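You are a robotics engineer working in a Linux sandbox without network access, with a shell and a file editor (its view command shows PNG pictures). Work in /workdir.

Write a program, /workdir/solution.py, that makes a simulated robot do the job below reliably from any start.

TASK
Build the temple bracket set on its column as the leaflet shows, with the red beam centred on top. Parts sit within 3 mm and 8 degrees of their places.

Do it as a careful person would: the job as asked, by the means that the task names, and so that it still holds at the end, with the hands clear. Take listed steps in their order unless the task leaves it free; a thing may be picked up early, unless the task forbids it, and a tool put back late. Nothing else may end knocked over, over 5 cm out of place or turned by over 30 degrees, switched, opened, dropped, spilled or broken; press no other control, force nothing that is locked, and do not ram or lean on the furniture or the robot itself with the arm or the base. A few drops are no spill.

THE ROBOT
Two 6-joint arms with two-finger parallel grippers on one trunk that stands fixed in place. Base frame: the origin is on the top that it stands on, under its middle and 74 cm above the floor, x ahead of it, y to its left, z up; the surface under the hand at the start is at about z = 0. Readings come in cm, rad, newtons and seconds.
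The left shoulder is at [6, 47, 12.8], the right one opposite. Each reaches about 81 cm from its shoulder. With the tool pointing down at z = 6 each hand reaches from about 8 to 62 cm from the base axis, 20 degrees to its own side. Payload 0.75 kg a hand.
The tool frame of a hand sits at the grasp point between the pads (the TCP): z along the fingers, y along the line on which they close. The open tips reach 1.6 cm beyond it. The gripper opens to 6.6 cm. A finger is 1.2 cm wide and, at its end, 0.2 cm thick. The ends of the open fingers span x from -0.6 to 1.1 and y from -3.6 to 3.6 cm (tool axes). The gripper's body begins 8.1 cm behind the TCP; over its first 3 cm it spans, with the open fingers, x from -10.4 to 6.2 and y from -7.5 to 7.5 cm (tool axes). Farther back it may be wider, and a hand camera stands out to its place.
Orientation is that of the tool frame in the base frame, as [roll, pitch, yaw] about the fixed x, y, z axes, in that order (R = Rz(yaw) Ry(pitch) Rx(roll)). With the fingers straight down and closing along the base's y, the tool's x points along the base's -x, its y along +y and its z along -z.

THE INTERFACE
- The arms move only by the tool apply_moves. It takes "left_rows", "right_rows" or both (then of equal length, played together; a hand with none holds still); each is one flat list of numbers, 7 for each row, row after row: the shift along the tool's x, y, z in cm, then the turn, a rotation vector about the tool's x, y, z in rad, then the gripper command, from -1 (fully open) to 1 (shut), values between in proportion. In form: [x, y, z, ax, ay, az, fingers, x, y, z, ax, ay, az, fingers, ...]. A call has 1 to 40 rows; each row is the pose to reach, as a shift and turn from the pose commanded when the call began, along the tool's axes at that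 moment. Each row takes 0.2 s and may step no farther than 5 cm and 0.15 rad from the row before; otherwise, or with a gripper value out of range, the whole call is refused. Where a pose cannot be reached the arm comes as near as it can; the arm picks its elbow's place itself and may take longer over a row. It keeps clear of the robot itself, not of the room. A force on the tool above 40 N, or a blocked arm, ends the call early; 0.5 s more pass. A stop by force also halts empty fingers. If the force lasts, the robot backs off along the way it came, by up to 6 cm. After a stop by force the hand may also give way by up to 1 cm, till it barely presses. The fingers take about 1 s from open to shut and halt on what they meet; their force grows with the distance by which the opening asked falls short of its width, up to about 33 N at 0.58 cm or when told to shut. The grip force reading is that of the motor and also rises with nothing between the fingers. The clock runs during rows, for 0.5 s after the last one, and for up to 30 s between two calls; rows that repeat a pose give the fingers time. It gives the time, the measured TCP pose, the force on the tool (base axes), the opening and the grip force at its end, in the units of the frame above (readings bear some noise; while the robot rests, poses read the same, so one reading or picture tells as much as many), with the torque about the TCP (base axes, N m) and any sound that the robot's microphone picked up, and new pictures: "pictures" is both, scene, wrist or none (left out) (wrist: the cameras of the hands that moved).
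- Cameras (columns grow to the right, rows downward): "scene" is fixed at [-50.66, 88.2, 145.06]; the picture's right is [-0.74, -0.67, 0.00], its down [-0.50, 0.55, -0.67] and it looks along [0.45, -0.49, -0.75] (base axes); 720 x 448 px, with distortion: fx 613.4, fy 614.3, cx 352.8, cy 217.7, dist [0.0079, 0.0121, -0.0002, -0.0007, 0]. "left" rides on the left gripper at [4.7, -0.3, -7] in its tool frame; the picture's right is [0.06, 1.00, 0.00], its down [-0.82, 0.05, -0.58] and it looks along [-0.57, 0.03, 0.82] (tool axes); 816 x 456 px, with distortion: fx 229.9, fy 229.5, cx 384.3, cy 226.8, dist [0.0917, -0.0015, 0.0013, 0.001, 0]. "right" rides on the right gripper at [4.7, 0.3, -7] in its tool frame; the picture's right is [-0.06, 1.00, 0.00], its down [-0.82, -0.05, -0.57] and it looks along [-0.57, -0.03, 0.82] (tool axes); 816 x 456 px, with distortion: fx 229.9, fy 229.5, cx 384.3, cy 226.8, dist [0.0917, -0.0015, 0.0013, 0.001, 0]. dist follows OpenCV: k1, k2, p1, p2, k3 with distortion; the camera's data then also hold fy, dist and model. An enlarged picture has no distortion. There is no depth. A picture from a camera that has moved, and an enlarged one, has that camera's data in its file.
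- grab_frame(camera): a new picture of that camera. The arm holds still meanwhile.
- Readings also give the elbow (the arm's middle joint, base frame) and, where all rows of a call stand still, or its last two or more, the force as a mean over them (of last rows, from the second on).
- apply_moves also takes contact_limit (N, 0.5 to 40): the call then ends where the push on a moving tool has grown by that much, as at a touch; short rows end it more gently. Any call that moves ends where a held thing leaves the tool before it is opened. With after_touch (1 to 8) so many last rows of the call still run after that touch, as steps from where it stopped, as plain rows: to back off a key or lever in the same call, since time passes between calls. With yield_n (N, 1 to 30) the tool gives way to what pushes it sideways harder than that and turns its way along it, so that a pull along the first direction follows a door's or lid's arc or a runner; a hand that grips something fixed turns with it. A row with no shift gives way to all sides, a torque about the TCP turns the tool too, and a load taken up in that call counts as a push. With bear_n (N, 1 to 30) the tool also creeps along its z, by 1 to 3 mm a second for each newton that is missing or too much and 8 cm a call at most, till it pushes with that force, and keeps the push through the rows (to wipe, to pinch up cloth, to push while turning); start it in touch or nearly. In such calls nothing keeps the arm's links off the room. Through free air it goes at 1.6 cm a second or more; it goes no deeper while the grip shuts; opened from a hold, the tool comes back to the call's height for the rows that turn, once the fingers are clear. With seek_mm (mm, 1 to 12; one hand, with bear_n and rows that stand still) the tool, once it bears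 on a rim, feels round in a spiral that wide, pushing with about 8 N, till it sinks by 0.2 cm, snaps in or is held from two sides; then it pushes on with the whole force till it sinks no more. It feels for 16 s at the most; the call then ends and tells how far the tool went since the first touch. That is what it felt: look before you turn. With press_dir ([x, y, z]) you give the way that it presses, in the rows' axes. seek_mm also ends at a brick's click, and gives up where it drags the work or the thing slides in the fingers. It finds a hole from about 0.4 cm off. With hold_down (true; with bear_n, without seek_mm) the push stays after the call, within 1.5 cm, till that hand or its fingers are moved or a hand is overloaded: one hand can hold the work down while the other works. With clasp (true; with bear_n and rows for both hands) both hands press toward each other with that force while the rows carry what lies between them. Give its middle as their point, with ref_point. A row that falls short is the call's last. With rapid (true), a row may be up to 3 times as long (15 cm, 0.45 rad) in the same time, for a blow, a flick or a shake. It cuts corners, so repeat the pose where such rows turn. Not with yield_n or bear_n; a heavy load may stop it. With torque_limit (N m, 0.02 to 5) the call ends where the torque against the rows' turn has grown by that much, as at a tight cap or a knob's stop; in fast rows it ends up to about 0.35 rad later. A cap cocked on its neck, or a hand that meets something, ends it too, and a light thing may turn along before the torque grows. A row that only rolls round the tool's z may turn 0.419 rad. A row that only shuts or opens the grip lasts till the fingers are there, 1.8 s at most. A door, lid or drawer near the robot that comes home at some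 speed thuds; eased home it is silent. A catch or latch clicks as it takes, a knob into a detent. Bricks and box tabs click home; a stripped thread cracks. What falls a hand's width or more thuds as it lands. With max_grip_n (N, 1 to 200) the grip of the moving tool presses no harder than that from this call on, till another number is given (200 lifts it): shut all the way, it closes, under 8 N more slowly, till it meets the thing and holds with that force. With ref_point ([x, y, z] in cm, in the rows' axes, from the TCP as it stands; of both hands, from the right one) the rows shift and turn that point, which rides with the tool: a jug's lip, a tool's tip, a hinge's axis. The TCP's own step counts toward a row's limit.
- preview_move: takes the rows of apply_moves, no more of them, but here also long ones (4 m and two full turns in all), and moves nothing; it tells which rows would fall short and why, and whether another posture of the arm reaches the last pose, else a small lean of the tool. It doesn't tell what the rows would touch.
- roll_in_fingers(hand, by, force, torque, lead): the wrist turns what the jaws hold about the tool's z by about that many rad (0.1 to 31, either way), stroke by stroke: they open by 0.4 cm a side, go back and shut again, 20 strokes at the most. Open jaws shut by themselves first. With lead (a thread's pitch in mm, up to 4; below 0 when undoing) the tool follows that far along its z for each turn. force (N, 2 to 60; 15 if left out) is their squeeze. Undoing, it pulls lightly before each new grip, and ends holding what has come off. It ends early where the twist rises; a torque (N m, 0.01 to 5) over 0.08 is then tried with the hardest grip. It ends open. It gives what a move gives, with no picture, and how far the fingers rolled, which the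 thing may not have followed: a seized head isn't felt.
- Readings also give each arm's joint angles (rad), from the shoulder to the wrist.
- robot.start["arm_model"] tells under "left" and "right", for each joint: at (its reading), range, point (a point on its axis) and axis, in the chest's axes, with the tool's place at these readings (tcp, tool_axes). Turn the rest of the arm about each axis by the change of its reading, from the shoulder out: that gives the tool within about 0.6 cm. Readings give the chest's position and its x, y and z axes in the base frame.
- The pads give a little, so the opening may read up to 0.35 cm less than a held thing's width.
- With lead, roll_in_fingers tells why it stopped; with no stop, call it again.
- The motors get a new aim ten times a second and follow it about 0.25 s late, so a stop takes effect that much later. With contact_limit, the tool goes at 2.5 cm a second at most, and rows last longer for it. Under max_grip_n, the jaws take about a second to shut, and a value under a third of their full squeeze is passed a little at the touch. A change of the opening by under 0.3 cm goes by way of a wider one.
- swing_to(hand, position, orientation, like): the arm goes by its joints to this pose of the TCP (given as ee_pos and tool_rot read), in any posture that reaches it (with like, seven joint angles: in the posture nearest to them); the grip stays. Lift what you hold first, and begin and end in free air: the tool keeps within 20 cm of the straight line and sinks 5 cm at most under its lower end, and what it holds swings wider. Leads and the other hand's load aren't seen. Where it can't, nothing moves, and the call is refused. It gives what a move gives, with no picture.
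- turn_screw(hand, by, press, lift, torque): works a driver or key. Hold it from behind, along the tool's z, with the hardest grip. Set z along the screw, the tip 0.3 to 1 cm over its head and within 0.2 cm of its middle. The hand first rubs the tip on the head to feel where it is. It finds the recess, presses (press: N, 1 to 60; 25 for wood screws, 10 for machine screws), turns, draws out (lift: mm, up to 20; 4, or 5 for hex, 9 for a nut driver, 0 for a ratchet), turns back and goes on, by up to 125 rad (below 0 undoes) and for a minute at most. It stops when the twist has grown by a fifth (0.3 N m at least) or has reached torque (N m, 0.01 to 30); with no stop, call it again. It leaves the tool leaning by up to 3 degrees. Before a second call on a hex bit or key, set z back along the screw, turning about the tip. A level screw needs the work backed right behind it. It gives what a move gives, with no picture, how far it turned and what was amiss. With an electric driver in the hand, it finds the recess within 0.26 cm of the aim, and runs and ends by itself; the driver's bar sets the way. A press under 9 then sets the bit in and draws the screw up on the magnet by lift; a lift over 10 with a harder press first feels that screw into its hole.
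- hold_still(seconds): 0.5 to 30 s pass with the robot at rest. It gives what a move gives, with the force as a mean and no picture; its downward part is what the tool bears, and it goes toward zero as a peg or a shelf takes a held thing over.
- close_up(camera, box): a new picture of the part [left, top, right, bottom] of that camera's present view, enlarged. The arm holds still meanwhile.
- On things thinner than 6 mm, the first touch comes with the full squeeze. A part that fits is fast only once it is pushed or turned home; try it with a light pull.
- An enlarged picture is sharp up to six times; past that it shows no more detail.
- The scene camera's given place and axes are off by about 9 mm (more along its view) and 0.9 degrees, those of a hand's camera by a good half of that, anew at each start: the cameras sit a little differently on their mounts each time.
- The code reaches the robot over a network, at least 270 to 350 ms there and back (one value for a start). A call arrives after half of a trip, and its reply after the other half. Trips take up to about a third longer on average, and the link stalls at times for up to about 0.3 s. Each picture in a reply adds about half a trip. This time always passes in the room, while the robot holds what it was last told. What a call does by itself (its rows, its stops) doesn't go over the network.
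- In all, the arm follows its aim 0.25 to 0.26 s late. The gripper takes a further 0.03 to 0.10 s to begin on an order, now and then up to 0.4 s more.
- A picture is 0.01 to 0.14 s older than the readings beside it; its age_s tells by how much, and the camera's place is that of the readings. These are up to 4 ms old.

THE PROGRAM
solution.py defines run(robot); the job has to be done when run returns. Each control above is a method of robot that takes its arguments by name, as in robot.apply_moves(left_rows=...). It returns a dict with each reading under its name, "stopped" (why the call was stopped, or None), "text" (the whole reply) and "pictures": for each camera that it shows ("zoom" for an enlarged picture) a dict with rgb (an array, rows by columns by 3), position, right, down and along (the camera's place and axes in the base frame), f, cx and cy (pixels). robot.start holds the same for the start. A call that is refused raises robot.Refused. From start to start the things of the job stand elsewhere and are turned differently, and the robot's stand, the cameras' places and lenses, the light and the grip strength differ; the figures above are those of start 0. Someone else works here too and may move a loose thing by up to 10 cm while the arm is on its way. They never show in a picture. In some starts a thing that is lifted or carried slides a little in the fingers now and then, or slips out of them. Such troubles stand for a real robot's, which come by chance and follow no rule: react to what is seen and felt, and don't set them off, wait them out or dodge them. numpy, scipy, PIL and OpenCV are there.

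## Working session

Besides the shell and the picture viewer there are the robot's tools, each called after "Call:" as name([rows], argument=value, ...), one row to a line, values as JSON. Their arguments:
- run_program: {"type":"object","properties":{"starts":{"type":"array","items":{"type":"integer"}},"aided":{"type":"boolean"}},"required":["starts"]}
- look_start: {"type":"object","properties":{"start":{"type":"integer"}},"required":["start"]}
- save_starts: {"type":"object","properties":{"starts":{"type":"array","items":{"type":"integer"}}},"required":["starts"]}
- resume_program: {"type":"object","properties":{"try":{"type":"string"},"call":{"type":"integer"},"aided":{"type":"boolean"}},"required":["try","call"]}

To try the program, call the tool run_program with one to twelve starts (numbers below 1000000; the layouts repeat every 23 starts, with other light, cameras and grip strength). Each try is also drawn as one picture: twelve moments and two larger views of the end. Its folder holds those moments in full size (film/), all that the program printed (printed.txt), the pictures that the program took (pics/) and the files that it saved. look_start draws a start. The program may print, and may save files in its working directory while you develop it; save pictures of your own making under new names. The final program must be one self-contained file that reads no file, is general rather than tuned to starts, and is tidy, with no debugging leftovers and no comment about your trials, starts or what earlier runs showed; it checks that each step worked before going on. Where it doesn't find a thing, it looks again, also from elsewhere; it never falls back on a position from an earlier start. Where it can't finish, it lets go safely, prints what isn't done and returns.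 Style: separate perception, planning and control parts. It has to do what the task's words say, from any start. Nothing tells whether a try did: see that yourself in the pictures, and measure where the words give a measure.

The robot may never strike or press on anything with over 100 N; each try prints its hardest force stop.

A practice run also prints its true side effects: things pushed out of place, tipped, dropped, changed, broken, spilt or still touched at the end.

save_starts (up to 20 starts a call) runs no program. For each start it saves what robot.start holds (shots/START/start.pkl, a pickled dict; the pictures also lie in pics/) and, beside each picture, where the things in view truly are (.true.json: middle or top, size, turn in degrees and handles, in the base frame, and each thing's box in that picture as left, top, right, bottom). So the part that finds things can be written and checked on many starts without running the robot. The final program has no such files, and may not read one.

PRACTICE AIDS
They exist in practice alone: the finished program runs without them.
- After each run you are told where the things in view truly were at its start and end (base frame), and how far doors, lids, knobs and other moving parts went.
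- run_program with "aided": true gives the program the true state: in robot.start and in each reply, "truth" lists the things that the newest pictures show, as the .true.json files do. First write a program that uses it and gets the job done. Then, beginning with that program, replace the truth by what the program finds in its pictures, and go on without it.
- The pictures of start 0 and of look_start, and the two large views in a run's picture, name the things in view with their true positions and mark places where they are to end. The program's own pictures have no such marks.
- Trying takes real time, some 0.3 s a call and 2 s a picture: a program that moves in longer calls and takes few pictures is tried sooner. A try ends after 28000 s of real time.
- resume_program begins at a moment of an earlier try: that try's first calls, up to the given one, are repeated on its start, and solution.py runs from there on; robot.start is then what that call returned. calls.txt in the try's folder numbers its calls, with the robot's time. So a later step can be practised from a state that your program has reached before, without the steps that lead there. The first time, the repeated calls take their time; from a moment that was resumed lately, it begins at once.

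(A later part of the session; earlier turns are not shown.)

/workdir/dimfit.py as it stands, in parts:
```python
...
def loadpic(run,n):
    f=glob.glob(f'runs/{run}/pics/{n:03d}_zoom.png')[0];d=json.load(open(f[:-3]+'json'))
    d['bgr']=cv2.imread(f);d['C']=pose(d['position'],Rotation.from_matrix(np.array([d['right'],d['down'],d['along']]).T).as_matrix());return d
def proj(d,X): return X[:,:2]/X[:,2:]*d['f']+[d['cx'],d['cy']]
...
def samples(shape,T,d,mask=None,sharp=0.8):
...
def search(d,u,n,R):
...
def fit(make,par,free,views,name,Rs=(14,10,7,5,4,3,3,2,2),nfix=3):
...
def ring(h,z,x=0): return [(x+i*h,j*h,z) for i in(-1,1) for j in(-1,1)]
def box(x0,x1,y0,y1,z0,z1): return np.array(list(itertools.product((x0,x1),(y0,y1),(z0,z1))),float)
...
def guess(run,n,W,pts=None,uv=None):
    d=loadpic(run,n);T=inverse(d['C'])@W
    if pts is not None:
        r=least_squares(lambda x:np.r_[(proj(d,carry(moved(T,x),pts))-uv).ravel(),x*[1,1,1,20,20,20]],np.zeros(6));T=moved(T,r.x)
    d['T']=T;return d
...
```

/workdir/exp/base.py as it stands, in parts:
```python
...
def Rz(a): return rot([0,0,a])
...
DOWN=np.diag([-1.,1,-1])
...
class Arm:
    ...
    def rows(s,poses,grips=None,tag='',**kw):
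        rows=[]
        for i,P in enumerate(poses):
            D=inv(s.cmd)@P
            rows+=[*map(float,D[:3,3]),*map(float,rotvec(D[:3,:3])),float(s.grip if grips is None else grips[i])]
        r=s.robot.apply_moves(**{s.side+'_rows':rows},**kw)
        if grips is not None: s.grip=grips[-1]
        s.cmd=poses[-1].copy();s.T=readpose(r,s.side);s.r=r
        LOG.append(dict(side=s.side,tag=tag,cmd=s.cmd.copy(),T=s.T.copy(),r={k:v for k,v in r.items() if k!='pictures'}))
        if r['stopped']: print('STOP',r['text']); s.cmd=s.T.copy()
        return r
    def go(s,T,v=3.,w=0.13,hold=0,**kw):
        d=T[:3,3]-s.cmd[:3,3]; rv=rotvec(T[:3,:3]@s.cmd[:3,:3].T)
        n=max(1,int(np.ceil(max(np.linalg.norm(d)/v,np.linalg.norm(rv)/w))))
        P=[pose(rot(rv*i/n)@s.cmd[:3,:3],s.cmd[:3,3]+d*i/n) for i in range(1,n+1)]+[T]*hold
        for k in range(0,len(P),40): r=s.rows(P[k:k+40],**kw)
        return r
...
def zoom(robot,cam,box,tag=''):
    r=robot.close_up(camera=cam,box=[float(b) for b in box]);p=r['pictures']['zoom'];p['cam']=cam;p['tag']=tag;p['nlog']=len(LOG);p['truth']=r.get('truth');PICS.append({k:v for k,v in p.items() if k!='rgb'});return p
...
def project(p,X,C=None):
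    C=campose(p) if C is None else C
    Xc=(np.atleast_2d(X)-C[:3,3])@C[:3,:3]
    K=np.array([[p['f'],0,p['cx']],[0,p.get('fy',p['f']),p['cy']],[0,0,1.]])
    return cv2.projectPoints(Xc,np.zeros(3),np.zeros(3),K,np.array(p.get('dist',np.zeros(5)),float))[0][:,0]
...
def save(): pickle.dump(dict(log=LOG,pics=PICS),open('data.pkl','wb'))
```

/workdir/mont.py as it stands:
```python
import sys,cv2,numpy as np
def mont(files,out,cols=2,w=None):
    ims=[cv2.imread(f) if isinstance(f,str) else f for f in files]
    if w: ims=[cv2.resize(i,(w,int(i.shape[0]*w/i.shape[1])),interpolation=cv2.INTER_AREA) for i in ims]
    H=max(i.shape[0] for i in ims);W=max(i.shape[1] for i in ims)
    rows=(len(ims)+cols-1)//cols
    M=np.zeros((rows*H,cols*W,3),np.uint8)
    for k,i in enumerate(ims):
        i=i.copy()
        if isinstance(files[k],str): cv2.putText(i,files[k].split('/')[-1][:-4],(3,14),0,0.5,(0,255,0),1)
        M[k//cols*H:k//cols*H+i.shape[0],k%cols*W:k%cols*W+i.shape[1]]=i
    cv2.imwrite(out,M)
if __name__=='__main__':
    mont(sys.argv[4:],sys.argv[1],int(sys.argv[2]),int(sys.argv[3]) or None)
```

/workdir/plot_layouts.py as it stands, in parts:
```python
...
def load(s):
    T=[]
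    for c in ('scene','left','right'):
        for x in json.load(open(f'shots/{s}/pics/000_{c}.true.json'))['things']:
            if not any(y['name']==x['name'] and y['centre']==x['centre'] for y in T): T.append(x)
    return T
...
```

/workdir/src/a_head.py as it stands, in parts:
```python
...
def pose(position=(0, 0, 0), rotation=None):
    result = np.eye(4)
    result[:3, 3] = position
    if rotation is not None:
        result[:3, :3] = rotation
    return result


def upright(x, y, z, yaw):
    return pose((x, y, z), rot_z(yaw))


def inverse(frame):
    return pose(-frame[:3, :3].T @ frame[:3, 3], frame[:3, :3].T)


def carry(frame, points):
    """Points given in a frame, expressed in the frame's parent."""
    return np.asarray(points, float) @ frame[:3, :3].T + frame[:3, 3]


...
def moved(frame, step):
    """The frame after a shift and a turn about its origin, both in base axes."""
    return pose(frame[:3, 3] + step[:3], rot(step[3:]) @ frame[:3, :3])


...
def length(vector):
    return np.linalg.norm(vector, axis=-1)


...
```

View /workdir/v/a.png

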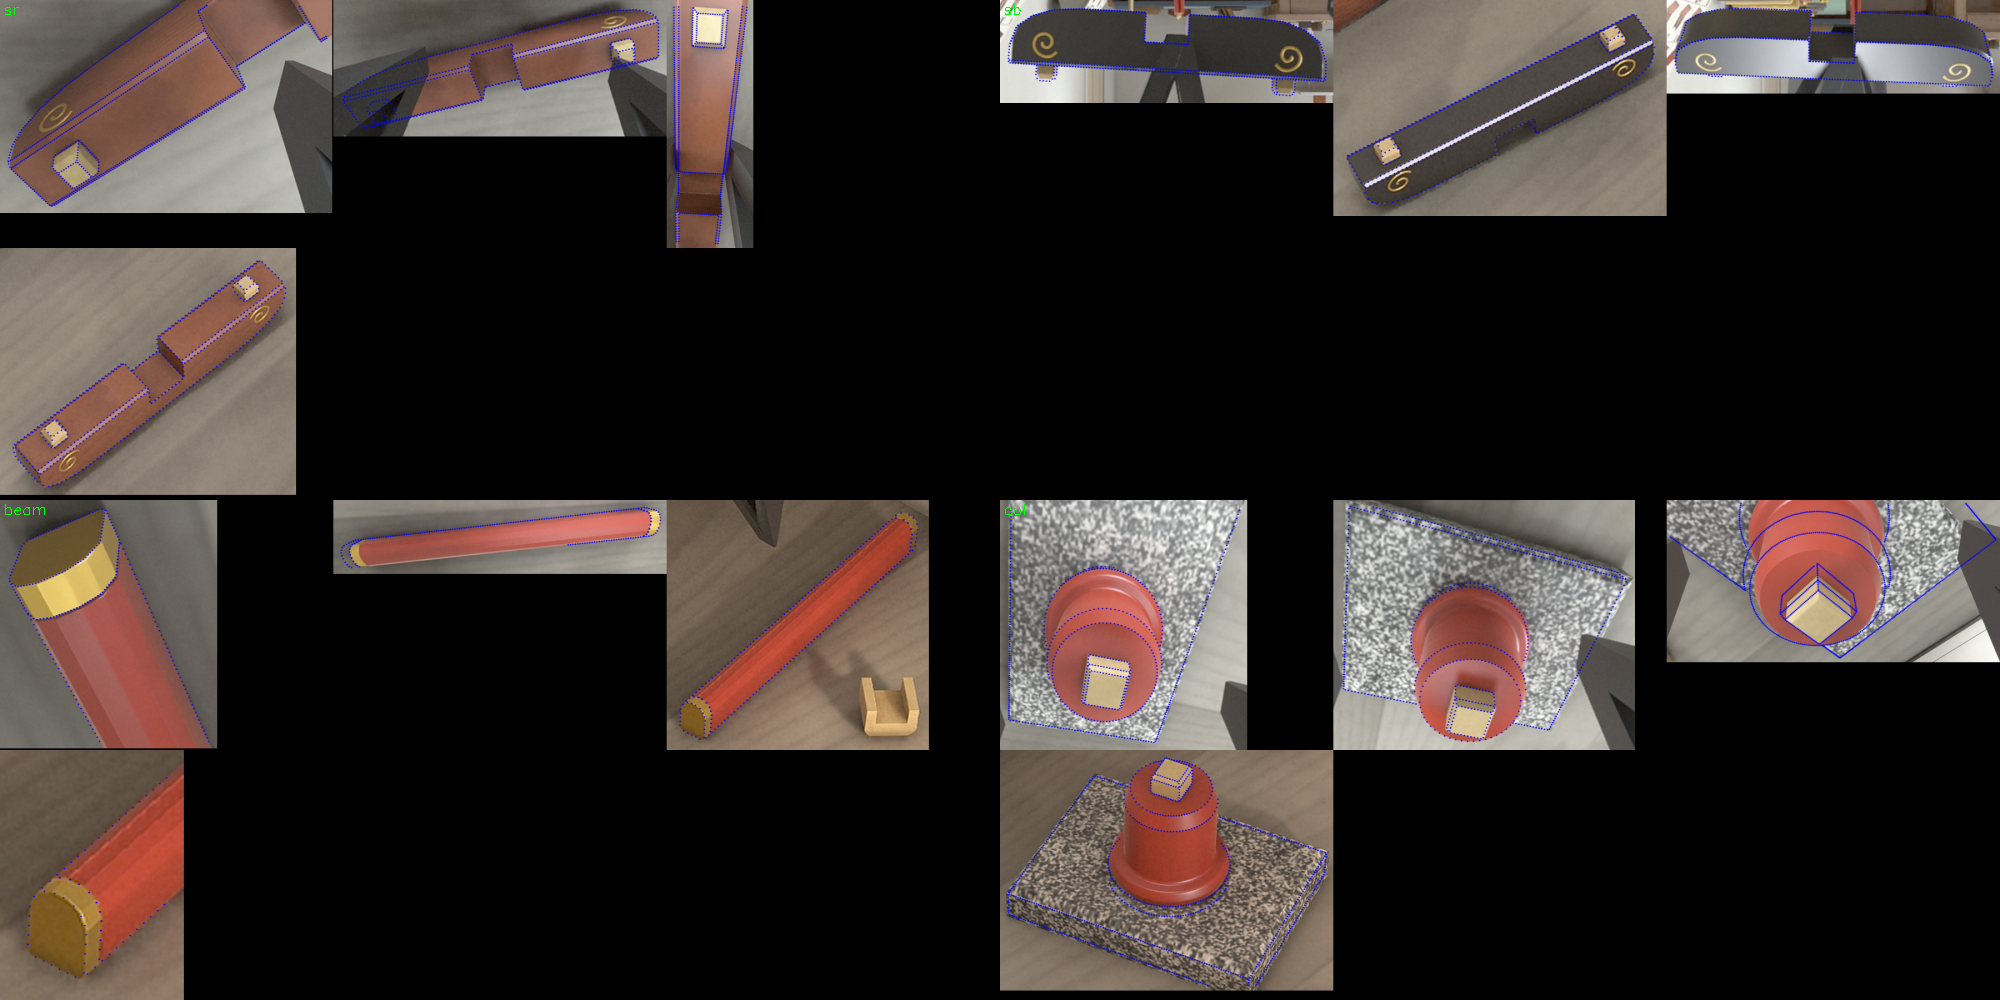

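```bash
cd /workdir; cat > dimfit3.py <<'E'
from dimfit import *
import dimfit
def circ(r,z): return [(r*np.cos(a),r*np.sin(a),z) for a in np.arange(48)*np.pi/24]
def col(p):
    return [(box(-7,7,-5.2,5.2,0,p['f']),4),(np.array(circ(p['rb0'],p['f']-.01)+circ(p['rb'],p['zb'])+circ(p['rb2'],p['zb2'])),2),
      (np.array(circ(p['r0'],p['zb'])+circ(p['r'],p['zs'])+circ(p['rt'],p['zt'])),2),(np.array(ring(p['th'],p['zt']-.01)+ring(p['th'],p['tz'])+ring(p['tt'],9.0)),0)]
W=upright(42.7,-20.9,0,rad(3));f=2.0;t=.66
V=[guess(A,3,W,[(t,-t,9),(t,t,9),(7,-5.2,f),(7,5.2,f),(2.1,0,7.8),(-3.2,0,2.4)],[(356,289),(413,296),(252,314),(461,342),(381,312),(390,97)]),
 guess(A,7,W,[(t,t,9),(-t,t,9),(-7,5.2,f),(-7,-5.2,f)],[(388,298),(438,306),(522,295),(626,103)]),
 guess(A,11,W,[(t,t,9),(-t,-t,9),(t,-t,9),(7,-5.2,f),(-.8,.8,7.8)],[(446,285),(292,290),(370,348),(420,384),(368,184)]),
 guess(C,6,upright(40.1,-18.7,0,rad(20)),[(0,0,9),(7,5.2,f),(-7,-5.2,f),(7,-5.2,f)],[(351,94),(83,293),(606,225),(226,98)])]
for d in V: d['bgr']=cv2.GaussianBlur(d['bgr'],(0,0),.5)
dimfit.samples.__defaults__=(None,0.96)
fit(col,dict(f=2.,rb0=3.05,rb=3.2,zb=2.4,rb2=3.,zb2=2.75,r0=2.45,r=2.42,zs=7,rt=2.1,zt=7.8,th=.8,tz=8.75,tt=.66),['f','rb0','rb','zb','r0','r','zs','rt','zt','th','tz','tt'],V,'col',nfix=1,Rs=(7,7,5,5,4,3,3,2,2))
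# fingers
import pickle
st=pickle.load(open('shots/7/start.pkl','rb'));p=st['pictures']['right']
Tt=pose(st['right_ee_pos'],Rotation.from_euler('xyz',st['right_tool_rot']).as_matrix())
M=inverse(Tt)@pose(p['position'],Rotation.from_matrix(np.array([p['right'],p['down'],p['along']]).T).as_matrix());print(M)
L=pickle.load(open('runs/005_start7/data.pkl','rb'))
zs=[q for q in L['pics'] if q['tag']=='fing' and 'dist' not in q];ops=[L['log'][q['nlog']-1]['r']['right_opening'] for q in zs];print(ops,[(q['f'],q['cx'],q['cy']) for q in zs]);print(sorted(glob.glob('runs/005_start7/pics/0[23]*zoom.png')))
D=[loadpic(A,n) for n in(29,33 if glob.glob('runs/005_start7/pics/033_zoom.png') else 32,36)]
def segs(x,op):
    w,th,a,b,c,e,g=x[6:13];S=[]
    for s in(-1,1):
        y=op/2+g
        S+=[((.25+w,s*(y+th),1.5),(.25+w+a*2.5,s*(y+th+b*2.5),-1)),((.25+w,s*y,1.5),(.25-w,s*y,1.5)),((.25-w,s*y,1.5),(.25-w-c*4,s*(y+e*4),-2.5)),((.25+w,s*(y+th),1.5),(.25+w,s*y,1.5))]
    S=np.array(S);t=np.linspace(.1,.9,20)[None,:,None]
    return (S[:,:1]*(1-t)+S[:,1:]*t).reshape(-1,3),np.repeat(S[:,1]-S[:,0],20,0)
x=np.r_[-.3,0,.5,0,0,0,.47,.15,.29,.4,.29,.05,0]
def pr(x,d,op):
    P,T=segs(x,op);Ci=inverse(moved(M,x[:6]));u=proj(d,carry(Ci,P));t=proj(d,carry(Ci,P+1e-3*T))-u;return u,(t/length(t)[:,None])@[[0,1],[-1,0]]
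for R in(30,20,12,8,5,3,2):
    obs=[]
    for d,op in zip(D,ops):
        u,n=pr(x,d,op);q,w=search(d,u,n,R);obs.append((q,n,w*((u>5)&(u<[810,448])).all(1)))
    r=least_squares(lambda x:np.concatenate([((pr(x,d,op)[0]-q)*n).sum(1)*w for d,op,(q,n,w) in zip(D,ops,obs)]+[x[3:6]*50]),x,loss='cauchy',f_scale=R/5);x=r.x
print(np.round(x,3),np.median(abs(r.fun)))
E
python3 dimfit3.py
```

```text
col {'f': 1.73, 'rb0': 2.905, 'rb': 3.204, 'zb': 2.706, 'rb2': 3.0, 'zb2': 2.75, 'r0': 2.423, 'r': 2.416, 'zs': 6.975, 'rt': 2.116, 'zt': 7.78, 'th': 0.797, 'tz': 8.71, 'tt': 0.677} med res 0.22049493000621861
   [ 42.38 -22.09   0.52] yaw 2.0 up [1.9 2.7]
   [ 42.73 -22.01   0.43] yaw 2.1 up [1.6 2.8]
   [ 42.45 -21.87   0.57] yaw 1.8 up [1.5 2. ]
   [ 40.3  -18.71  -0.19] yaw 20.1 up [ 0.8 -0.7]
[[-5.86092072e-02 -8.16279356e-01 -5.74676408e-01  4.64903316e+00]
 [ 9.98280325e-01 -4.85945504e-02 -3.27866081e-02  3.33091647e-01]
 [-1.16311033e-03 -5.75609749e-01  8.17723709e-01 -6.96886939e+00]
 [ 0.00000000e+00  0.00000000e+00  0.00000000e+00  1.00000000e+00]]
[6.6, 4.4, 2.2, 0.0] [(699.4, 406.5, 231.8), (699.4, 406.5, 231.8), (699.4, 406.5, 231.8), (699.4, 406.5, 231.8)]
['runs/005_start7/pics/021_zoom.png', 'runs/005_start7/pics/025_zoom.png', 'runs/005_start7/pics/029_zoom.png', 'runs/005_start7/pics/033_zoom.png', 'runs/005_start7/pics/036_zoom.png']
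[-0.21   0.103  0.449  0.006 -0.003  0.009  0.502  0.161  0.187  0.472
  0.362  0.101 -0.009] 0.14058035188532964
```

View /workdir/v/col.png

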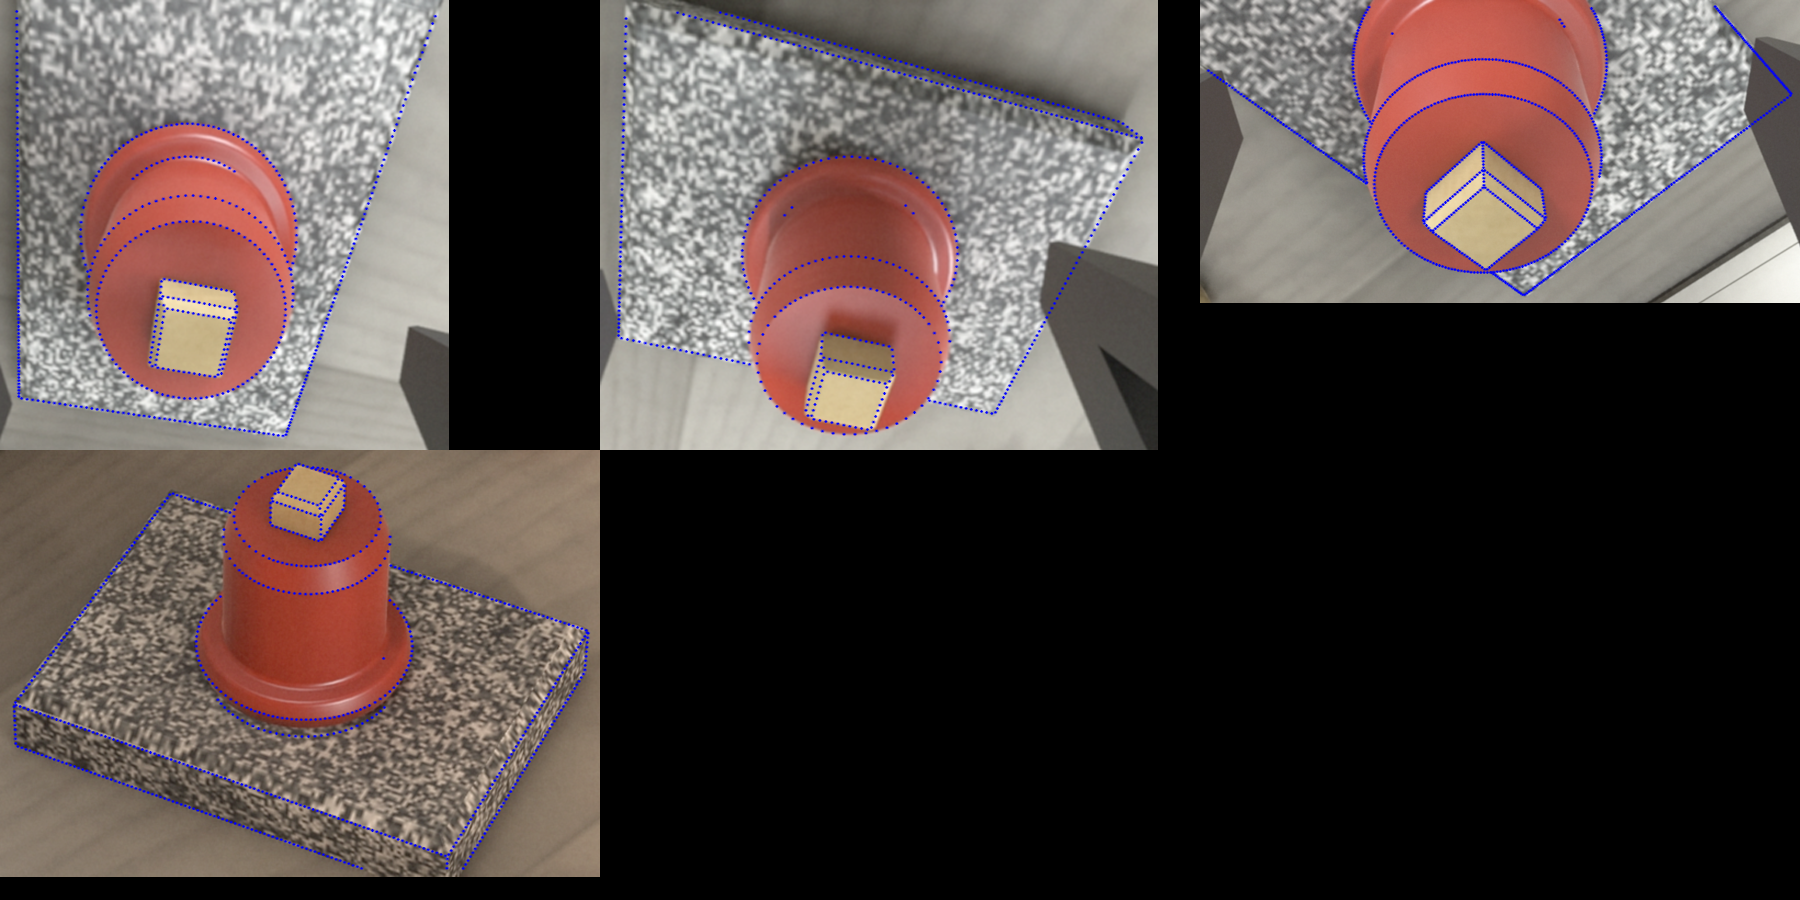

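```bash
cd /workdir; cat > colstat.py <<'E'
import cv2,numpy as np
from mont import mont
ims=[]
for s in range(23):
  for cam in ('left',):
    H=np.zeros((200,260))
    for cam in('left','right'):
        im=cv2.GaussianBlur(cv2.imread(f'shots/{s}/pics/000_{cam}.png')[:200,:,::-1].astype(np.float32),(0,0),1)
        l=np.log(im+10);a=l[...,0]-l[...,1];b=l[...,1]-l[...,2]
        m=(abs(a)<.25)&(abs(b)<.35)&(im.mean(2)>35)
        a0,b0=np.median(a[m]),np.median(b[m]);print(s,cam,'%.2f %.2f %d'%(a0,b0,np.median(im.mean(2)[m])),end=' | ')
        if cam=='right' or s in(0,1,4,8,9,15): H+=np.histogram2d((b-b0).ravel(),(a-a0).ravel(),[200,260],[[-.4,1.2],[-.4,1.68]])[0]
    print()
    v=cv2.applyColorMap(np.clip(np.log1p(H)*45,0,255).astype(np.uint8),cv2.COLORMAP_INFERNO)
    for k in (0,.4,.8,1.2):
        p=int((k+.4)*125);v[:,p]=v[:,p]//2+60
        if p<200:v[p]=v[p]//2+60
    cv2.putText(v,str(s),(3,14),0,.5,(0,255,0));ims.append(v)
mont(ims,'v/a.png',6)
mont([cv2.imread(f'shots/{s}/pics/000_right.png')[:260] for s in range(23)],'v/b.png',4,450)
E
python3 colstat.py
```

```text
0 left 0.03 0.09 101 | 0 right 0.03 0.08 111 | 
1 left 0.11 0.16 106 | 1 right 0.10 0.17 102 | 
2 left 0.09 0.14 116 | 2 right 0.03 0.10 104 | 
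3 left 0.04 0.08 143 | 3 right 0.05 0.09 110 | 
4 left 0.05 0.11 106 | 4 right 0.04 0.11 67 | 
5 left 0.02 0.06 127 | 5 right -0.03 0.03 103 | 
6 left 0.04 0.10 116 | 6 right 0.20 0.20 116 | 
7 left 0.00 0.06 115 | 7 right 0.02 0.07 155 | 
8 left 0.10 0.16 91 | 8 right 0.11 0.16 90 | 
9 left 0.02 0.03 125 | 9 right 0.04 0.06 103 | 
10 left -0.02 0.05 83 | 10 right 0.05 0.13 114 | 
11 left 0.08 0.13 106 | 11 right 0.05 0.09 115 | 
12 left 0.04 0.09 121 | 12 right 0.11 0.15 98 | 
13 left 0.04 0.10 122 | 13 right 0.10 0.16 92 | 
14 left 0.09 0.16 108 | 14 right 0.08 0.17 91 | 
15 left 0.06 0.13 118 | 15 right 0.08 0.14 113 | 
16 left 0.07 0.09 101 | 16 right 0.11 0.11 112 | 
17 left 0.08 0.15 99 | 17 right 0.07 0.10 101 | 
18 left 0.06 0.11 95 | 18 right 0.07 0.12 100 | 
19 left 0.09 0.11 98 | 19 right 0.10 0.13 99 | 
20 left 0.01 0.06 130 | 20 right 0.01 0.06 141 | 
21 left 0.02 0.06 154 | 21 right 0.04 0.08 173 | 
22 left 0.06 0.12 119 | 22 right 0.06 0.12 108 | 
```

View /workdir/v/a.png

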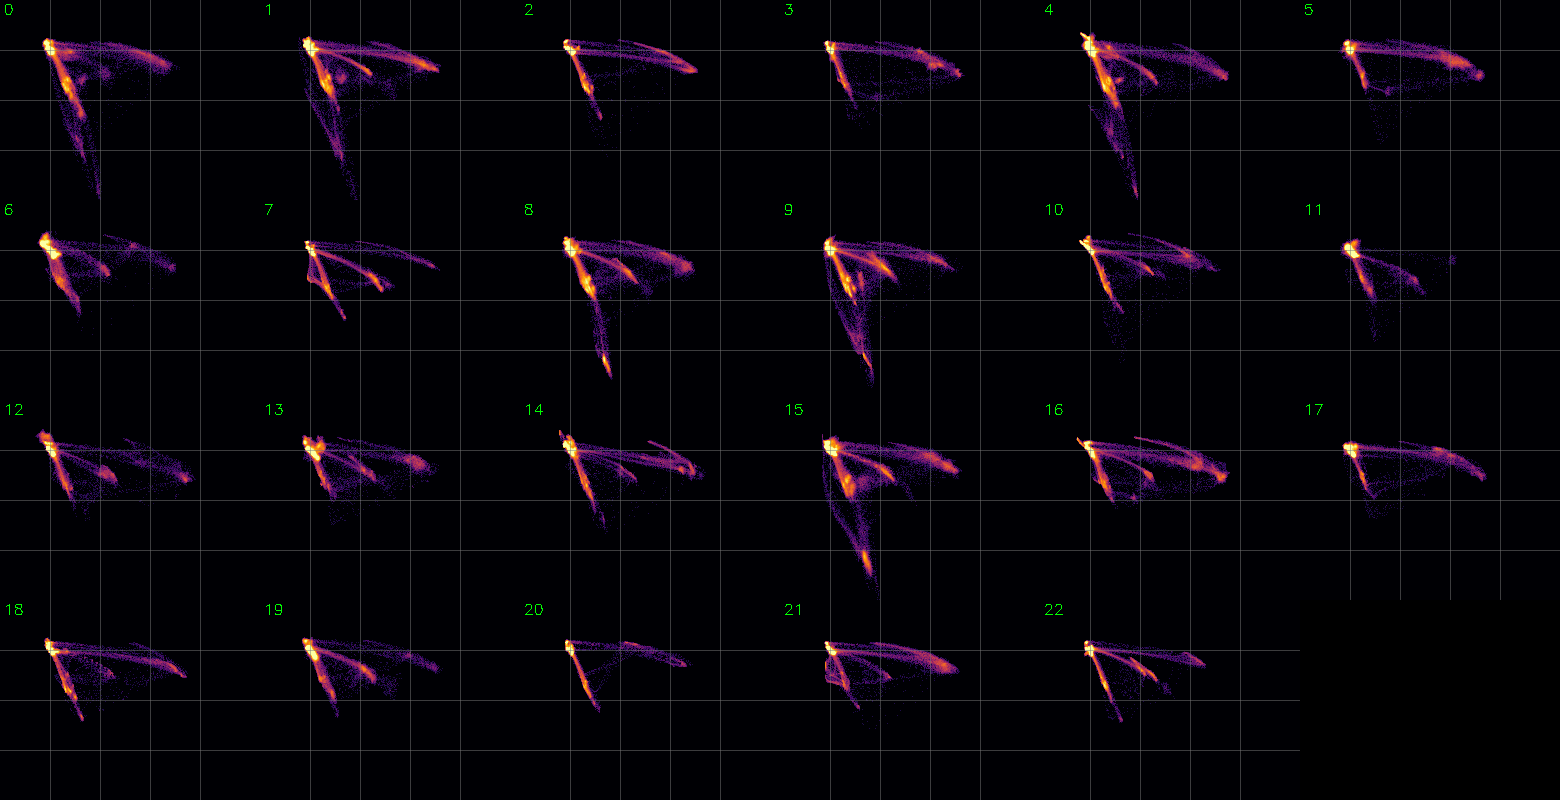

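View /workdir/v/b.png

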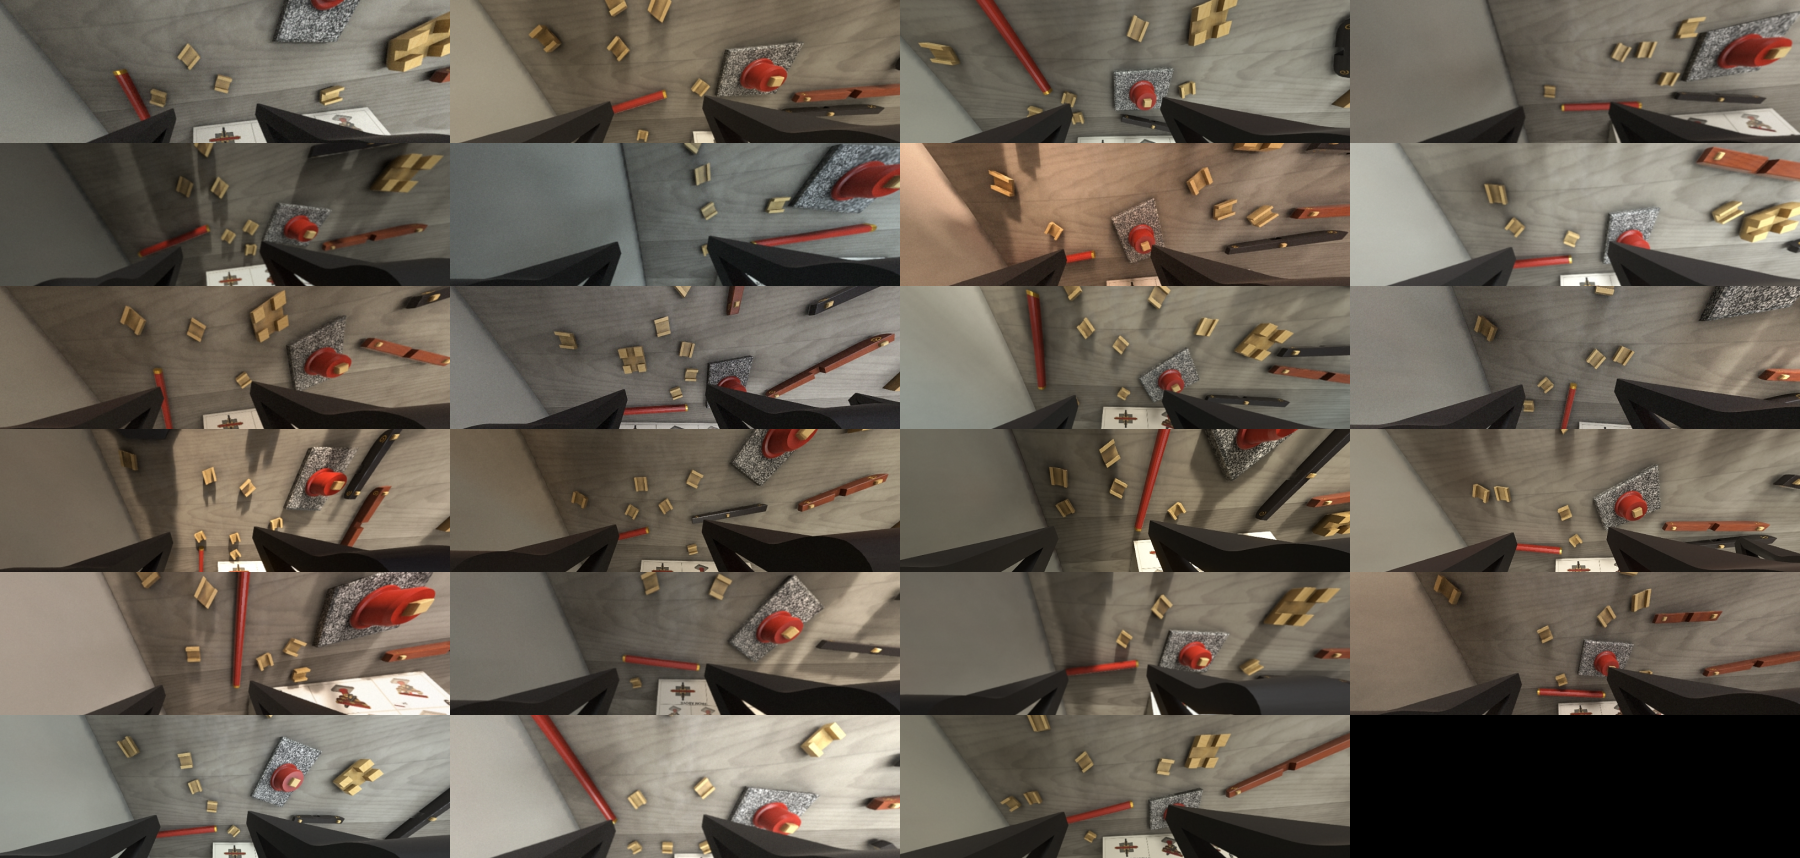

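```bash
cd /workdir; cat > exp/e4.py <<'E'
def run(robot):
    R=Arm(robot,'right');L=Arm(robot,'left');arms={'right':R,'left':L}
    if L.T[1,3]<30: L.go(pose(DOWN,[33,40,26]),v=4.5)
    L.go(pose(Rz(0.7)@DOWN,[26,64,24]),v=4.5)
    p=robot.start['pictures']['scene']
    for y0,y1 in((-82,-38),(-44,2),(-4,42)):
        u=project(p,np.array([(x,y,0.) for x in(2,72) for y in(y0,y1)]))
        lo=np.clip(u.min(0),0,[720,448]);hi=np.clip(u.max(0),0,[720,448])
        zoom(robot,'scene',[*lo,*hi],'survey')
    for s in arms: zoom(robot,s,[180,90,588,318],'fing')
    save()
E
cat exp/base.py exp/e4.py > solution.py
```

```text
(no output)
```

Call:
run_program(starts=[0,1,2,4,8,12], aided=true)

```text
start 0: the program ran to its end; ended at 7 s after 7 calls; force stops 0; side effects: none; picture: runs/007_start0/film.png
truly, at the start (base frame, cm): stone-footed column middle [30.9, -8.9, 4.5], turned -11.0 degrees; large bearing block middle [41.6, 7.4, 1.8], turned -155.0 degrees; short reddish arm middle [41.6, 19.6, 1.6], turned -95.0 degrees; short black arm middle [16.6, 24.0, 1.6], turned 62.0 degrees; long reddish arm middle [47.0, 24.4, 1.6], turned 96.0 degrees; long black arm middle [33.5, 23.7, 1.6], turned -102.0 degrees; small bearing block middle [49.1, -1.9, 1.2], turned -76.0 degrees; small bearing block middle [44.4, -40.7, 1.2], turned -117.0 degrees; small bearing block middle [23.5, -40.2, 1.2], turned 33.0 degrees; small bearing block middle [37.0, -31.5, 1.2], turned -53.0 degrees; small bearing block middle [13.6, -21.9, 1.2], turned -175.0 degrees; small bearing block middle [15.2, -16.3, 1.2], turned -87.0 degrees; small bearing block middle [42.9, -25.4, 1.2], turned -112.0 degrees; eave beam middle [49.8, -46.2, 1.2], turned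 2.0 degrees; leaflet middle [63.7, -13.5, 13.3], turned -89.0 degrees; leaf halo middle [39.8, 40.2, 6.6], turned 0.0 degrees
truly, at the end (base frame, cm): stone-footed column middle [30.9, -8.9, 4.5], turned -11.0 degrees; large bearing block middle [41.6, 7.4, 1.8], turned -155.0 degrees; short reddish arm middle [41.6, 19.6, 1.6], turned -95.0 degrees; short black arm middle [16.6, 24.0, 1.6], turned 62.0 degrees; long reddish arm middle [47.0, 24.4, 1.6], turned 96.0 degrees; long black arm middle [33.5, 23.7, 1.6], turned -102.0 degrees; small bearing block middle [49.1, -1.9, 1.2], turned -76.0 degrees; small bearing block middle [44.4, -40.7, 1.2], turned -117.0 degrees; small bearing block middle [23.5, -40.2, 1.2], turned 33.0 degrees; small bearing block middle [37.0, -31.5, 1.2], turned -53.0 degrees; small bearing block middle [13.6, -21.9, 1.2], turned -175.0 degrees; small bearing block middle [15.2, -16.3, 1.2], turned -87.0 degrees; small bearing block middle [42.9, -25.4, 1.2], turned -112.0 degrees; eave beam middle [49.8, -46.2, 1.2], turned 2.0 degrees; candlestick middle [28.3, 59.5, 3.2], turned -90.0 degrees; lattice panel middle [39.8, 58.0, 6.5], turned 0.0 degrees

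start 1: the program ran to its end; ended at 7 s after 7 calls; force stops 0; side effects: none; picture: runs/007_start1/film.png
truly, at the start (base frame, cm): stone-footed column middle [34.7, -11.5, 4.5], turned -91.0 degrees; large bearing block middle [22.4, 10.1, 1.8], turned -72.0 degrees; short reddish arm middle [16.1, -11.3, 1.6], turned 65.0 degrees; short black arm middle [30.3, 16.8, 1.6], turned 0.0 degrees; long reddish arm middle [41.5, 10.9, 1.6], turned -89.0 degrees; long black arm middle [46.2, 9.2, 1.6], turned -90.0 degrees; small bearing block middle [47.1, -17.0, 1.2], turned -89.0 degrees; small bearing block middle [52.1, -40.0, 1.2], turned -17.0 degrees; small bearing block middle [37.1, -23.1, 1.2], turned 145.0 degrees; small bearing block middle [22.0, -32.6, 1.2], turned 146.0 degrees; small bearing block middle [20.9, -40.4, 1.2], turned 111.0 degrees; small bearing block middle [27.9, -41.6, 1.2], turned -53.0 degrees; small bearing block middle [26.2, -55.3, 1.2], turned 118.0 degrees; eave beam middle [41.4, -43.4, 1.2], turned 105.0 degrees; leaflet middle [62.7, -2.8, 13.3], turned -93.0 degrees; censer lid middle [28.3, 34.0, 1.5], turned -90.0 degrees
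truly, at the end (base frame, cm): stone-footed column middle [34.7, -11.5, 4.5], turned -91.0 degrees; large bearing block middle [22.4, 10.1, 1.8], turned -72.0 degrees; short reddish arm middle [16.1, -11.3, 1.6], turned 65.0 degrees; short black arm middle [30.3, 16.8, 1.6], turned 0.0 degrees; long reddish arm middle [41.5, 10.9, 1.6], turned -89.0 degrees; long black arm middle [46.2, 9.2, 1.6], turned -90.0 degrees; small bearing block middle [47.1, -17.0, 1.2], turned -89.0 degrees; small bearing block middle [52.1, -40.0, 1.2], turned -17.0 degrees; small bearing block middle [37.1, -23.1, 1.2], turned 145.0 degrees; small bearing block middle [22.0, -32.6, 1.2], turned 146.0 degrees; small bearing block middle [20.9, -40.4, 1.2], turned 111.0 degrees; small bearing block middle [27.9, -41.6, 1.2], turned -53.0 degrees; small bearing block middle [26.2, -55.3, 1.2], turned 118.0 degrees; eave beam middle [41.4, -43.4, 1.2], turned 105.0 degrees; candlestick middle [28.3, 54.5, 3.2], turned -90.0 degrees; lotus seat middle [35.8, 62.0, 1.3], turned -90.0 degrees

start 2: the program ran to its end; ended at 5 s after 6 calls; force stops 0; side effects: none; picture: runs/007_start2/film.png
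truly, at the start (base frame, cm): stone-footed column middle [38.2, -31.9, 4.5], turned 92.0 degrees; large bearing block middle [25.0, -21.3, 1.8], turned -164.0 degrees; short reddish arm middle [14.0, -10.3, 1.6], turned -110.0 degrees; short black arm middle [31.1, 7.8, 1.6], turned -139.0 degrees; long reddish arm middle [51.1, 6.3, 1.6], turned 67.0 degrees; long black arm middle [49.0, -26.9, 1.6], turned 75.0 degrees; small bearing block middle [38.1, -20.0, 1.2], turned 23.0 degrees; small bearing block middle [46.2, -49.7, 1.2], turned -174.0 degrees; small bearing block middle [44.4, -61.0, 1.2], turned -113.0 degrees; small bearing block middle [16.6, -33.1, 1.2], turned 167.0 degrees; small bearing block middle [40.1, -50.9, 1.2], turned 154.0 degrees; small bearing block middle [30.9, -73.2, 1.2], turned 83.0 degrees; small bearing block middle [25.6, -34.4, 1.2], turned 160.0 degrees; eave beam middle [27.1, -59.6, 1.2], turned 18.0 degrees; lattice panel middle [39.8, 38.0, 6.5], turned 0.0 degrees; arch panel middle [39.8, 33.6, 6.5], turned 0.0 degrees
truly, at the end (base frame, cm): stone-footed column middle [38.2, -31.9, 4.5], turned 92.0 degrees; large bearing block middle [25.0, -21.3, 1.8], turned -164.0 degrees; short reddish arm middle [14.0, -10.3, 1.6], turned -110.0 degrees; short black arm middle [31.1, 7.8, 1.6], turned -139.0 degrees; long reddish arm middle [51.1, 6.3, 1.6], turned 67.0 degrees; long black arm middle [49.0, -26.9, 1.6], turned 75.0 degrees; small bearing block middle [38.1, -20.0, 1.2], turned 23.0 degrees; small bearing block middle [46.2, -49.7, 1.2], turned -174.0 degrees; small bearing block middle [44.4, -61.0, 1.2], turned -113.0 degrees; small bearing block middle [16.6, -33.1, 1.2], turned 167.0 degrees; small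 bearing block middle [40.1, -50.9, 1.2], turned 154.0 degrees; small bearing block middle [30.9, -73.2, 1.2], turned 83.0 degrees; small bearing block middle [25.6, -34.4, 1.2], turned 160.0 degrees; eave beam middle [27.1, -59.6, 1.2], turned 18.0 degrees; lotus seat middle [35.8, 47.0, 1.3], turned -90.0 degrees; candlestick middle [28.3, 39.5, 3.2], turned -90.0 degrees

start 4: the program ran to its end; ended at 8 s after 7 calls; force stops 0; side effects: none; picture: runs/007_start4/film.png
truly, at the start (base frame, cm): stone-footed column middle [40.2, -15.6, 4.5], turned -106.0 degrees; large bearing block middle [32.4, 2.8, 1.8], turned -106.0 degrees; short reddish arm middle [62.5, 9.9, 1.6], turned -48.0 degrees; short black arm middle [27.6, 20.9, 1.6], turned 146.0 degrees; long reddish arm middle [47.2, 5.1, 1.6], turned -83.0 degrees; long black arm middle [25.4, -6.7, 1.6], turned -94.0 degrees; small bearing block middle [46.0, -27.4, 1.2], turned 173.0 degrees; small bearing block middle [40.3, -34.4, 1.2], turned -36.0 degrees; small bearing block middle [27.8, -35.9, 1.2], turned 139.0 degrees; small bearing block middle [26.5, -44.3, 1.2], turned 146.0 degrees; small bearing block middle [38.5, -27.8, 1.2], turned -33.0 degrees; small bearing block middle [19.9, -38.3, 1.2], turned 140.0 degrees; small bearing block middle [14.3, -59.5, 1.2], turned 55.0 degrees; eave beam middle [39.9, -51.5, 1.2], turned -76.0 degrees; censer lid middle [28.3, 29.0, 1.5], turned -90.0 degrees; leaf halo middle [39.8, 30.2, 6.6], turned 0.0 degrees
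truly, at the end (base frame, cm): stone-footed column middle [40.2, -15.6, 4.5], turned -106.0 degrees; large bearing block middle [32.4, 2.8, 1.8], turned -106.0 degrees; short reddish arm middle [62.5, 9.9, 1.6], turned -48.0 degrees; short black arm middle [27.6, 20.9, 1.6], turned 146.0 degrees; long reddish arm middle [47.2, 5.1, 1.6], turned -83.0 degrees; long black arm middle [25.4, -6.7, 1.6], turned -94.0 degrees; small bearing block middle [46.0, -27.4, 1.2], turned 173.0 degrees; small bearing block middle [40.3, -34.4, 1.2], turned -36.0 degrees; small bearing block middle [27.8, -35.9, 1.2], turned 139.0 degrees; small bearing block middle [26.5, -44.3, 1.2], turned 146.0 degrees; small bearing block middle [38.5, -27.8, 1.2], turned -33.0 degrees; small bearing block middle [19.9, -38.3, 1.2], turned 140.0 degrees; small bearing block middle [14.3, -59.5, 1.2], turned 55.0 degrees; eave beam middle [39.9, -51.5, 1.2], turned -76.0 degrees; lotus seat middle [35.8, 57.0, 1.3], turned -90.0 degrees; lattice panel middle [39.8, 48.0, 6.5], turned 0.0 degrees

start 8: the program ran to its end; ended at 7 s after 7 calls; force stops 0; side effects: none; picture: runs/007_start8/film.png
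truly, at the start (base frame, cm): stone-footed column middle [41.3, -0.2, 4.5], turned -158.0 degrees; large bearing block middle [31.0, -13.7, 1.8], turned -67.0 degrees; short reddish arm middle [21.3, 0.9, 1.6], turned 107.0 degrees; short black arm middle [32.4, 19.9, 1.6], turned -83.0 degrees; long reddish arm middle [42.8, 19.0, 1.6], turned -111.0 degrees; long black arm middle [10.7, 22.3, 1.6], turned 149.0 degrees; small bearing block middle [19.1, -17.8, 1.2], turned -143.0 degrees; small bearing block middle [28.5, -40.9, 1.2], turned -47.0 degrees; small bearing block middle [43.6, -18.0, 1.2], turned -56.0 degrees; small bearing block middle [30.9, -28.8, 1.2], turned 57.0 degrees; small bearing block middle [17.8, -33.9, 1.2], turned 12.0 degrees; small bearing block middle [46.8, -52.5, 1.2], turned 115.0 degrees; small bearing block middle [20.9, -45.4, 1.2], turned -6.0 degrees; eave beam middle [49.9, -41.8, 1.2], turned -9.0 degrees; leaflet middle [64.2, -10.0, 13.3], turned -90.0 degrees; leaf halo middle [39.8, 40.2, 6.6], turned 0.0 degrees
truly, at the end (base frame, cm): stone-footed column middle [41.3, -0.2, 4.5], turned -158.0 degrees; large bearing block middle [31.0, -13.7, 1.8], turned -67.0 degrees; short reddish arm middle [21.3, 0.9, 1.6], turned 107.0 degrees; short black arm middle [32.4, 19.9, 1.6], turned -83.0 degrees; long reddish arm middle [42.8, 19.0, 1.6], turned -111.0 degrees; long black arm middle [10.7, 22.3, 1.6], turned 149.0 degrees; small bearing block middle [19.1, -17.8, 1.2], turned -143.0 degrees; small bearing block middle [28.5, -40.9, 1.2], turned -47.0 degrees; small bearing block middle [43.6, -18.0, 1.2], turned -56.0 degrees; small bearing block middle [30.9, -28.8, 1.2], turned 57.0 degrees; small bearing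 block middle [17.8, -33.9, 1.2], turned 12.0 degrees; small bearing block middle [46.8, -52.5, 1.2], turned 115.0 degrees; small bearing block middle [20.9, -45.4, 1.2], turned -6.0 degrees; eave beam middle [49.9, -41.8, 1.2], turned -9.0 degrees; candlestick middle [28.3, 59.5, 3.2], turned -90.0 degrees; lattice panel middle [39.8, 58.0, 6.5], turned 0.0 degrees

start 12: the program ran to its end; ended at 5 s after 6 calls; force stops 0; side effects: none; picture: runs/007_start12/film.png
truly, at the start (base frame, cm): stone-footed column middle [27.2, -3.2, 4.5], turned 173.0 degrees; large bearing block middle [10.9, -18.8, 1.8], turned -69.0 degrees; short reddish arm middle [11.5, 16.7, 1.6], turned 113.0 degrees; short black arm middle [25.3, 7.5, 1.6], turned 178.0 degrees; long reddish arm middle [40.3, 14.7, 1.6], turned -176.0 degrees; long black arm middle [48.2, -1.9, 1.6], turned -94.0 degrees; small bearing block middle [20.1, -52.4, 1.2], turned -15.0 degrees; small bearing block middle [27.0, -21.6, 1.2], turned 131.0 degrees; small bearing block middle [50.2, -23.4, 1.2], turned -147.0 degrees; small bearing block middle [41.6, -36.6, 1.2], turned 24.0 degrees; small bearing block middle [38.4, -10.6, 1.2], turned -162.0 degrees; small bearing block middle [23.6, -32.4, 1.2], turned -164.0 degrees; small bearing block middle [43.0, -24.0, 1.2], turned -160.0 degrees; eave beam middle [58.4, -37.8, 1.2], turned -5.0 degrees; lattice panel middle [39.8, 49.2, 6.5], turned 0.0 degrees; plain panel middle [39.8, 44.8, 6.5], turned 0.0 degrees
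truly, at the end (base frame, cm): stone-footed column middle [27.2, -3.2, 4.5], turned 173.0 degrees; large bearing block middle [10.9, -18.8, 1.8], turned -69.0 degrees; short reddish arm middle [11.5, 16.7, 1.6], turned 113.0 degrees; short black arm middle [25.3, 7.5, 1.6], turned 178.0 degrees; long reddish arm middle [40.3, 14.7, 1.6], turned -176.0 degrees; long black arm middle [48.2, -1.9, 1.6], turned -94.0 degrees; small bearing block middle [20.1, -52.4, 1.2], turned -15.0 degrees; small bearing block middle [27.0, -21.6, 1.2], turned 131.0 degrees; small bearing block middle [50.2, -23.4, 1.2], turned -147.0 degrees; small bearing block middle [41.6, -36.6, 1.2], turned 24.0 degrees; small bearing block middle [38.4, -10.6, 1.2], turned -162.0 degrees; small bearing block middle [23.6, -32.4, 1.2], turned -164.0 degrees; small bearing block middle [43.0, -24.0, 1.2], turned -160.0 degrees; eave beam middle [58.4, -37.8, 1.2], turned -5.0 degrees; candlestick middle [28.3, 59.5, 3.2], turned -90.0 degrees; lattice panel middle [39.8, 58.0, 6.5], turned 0.0 degrees
```

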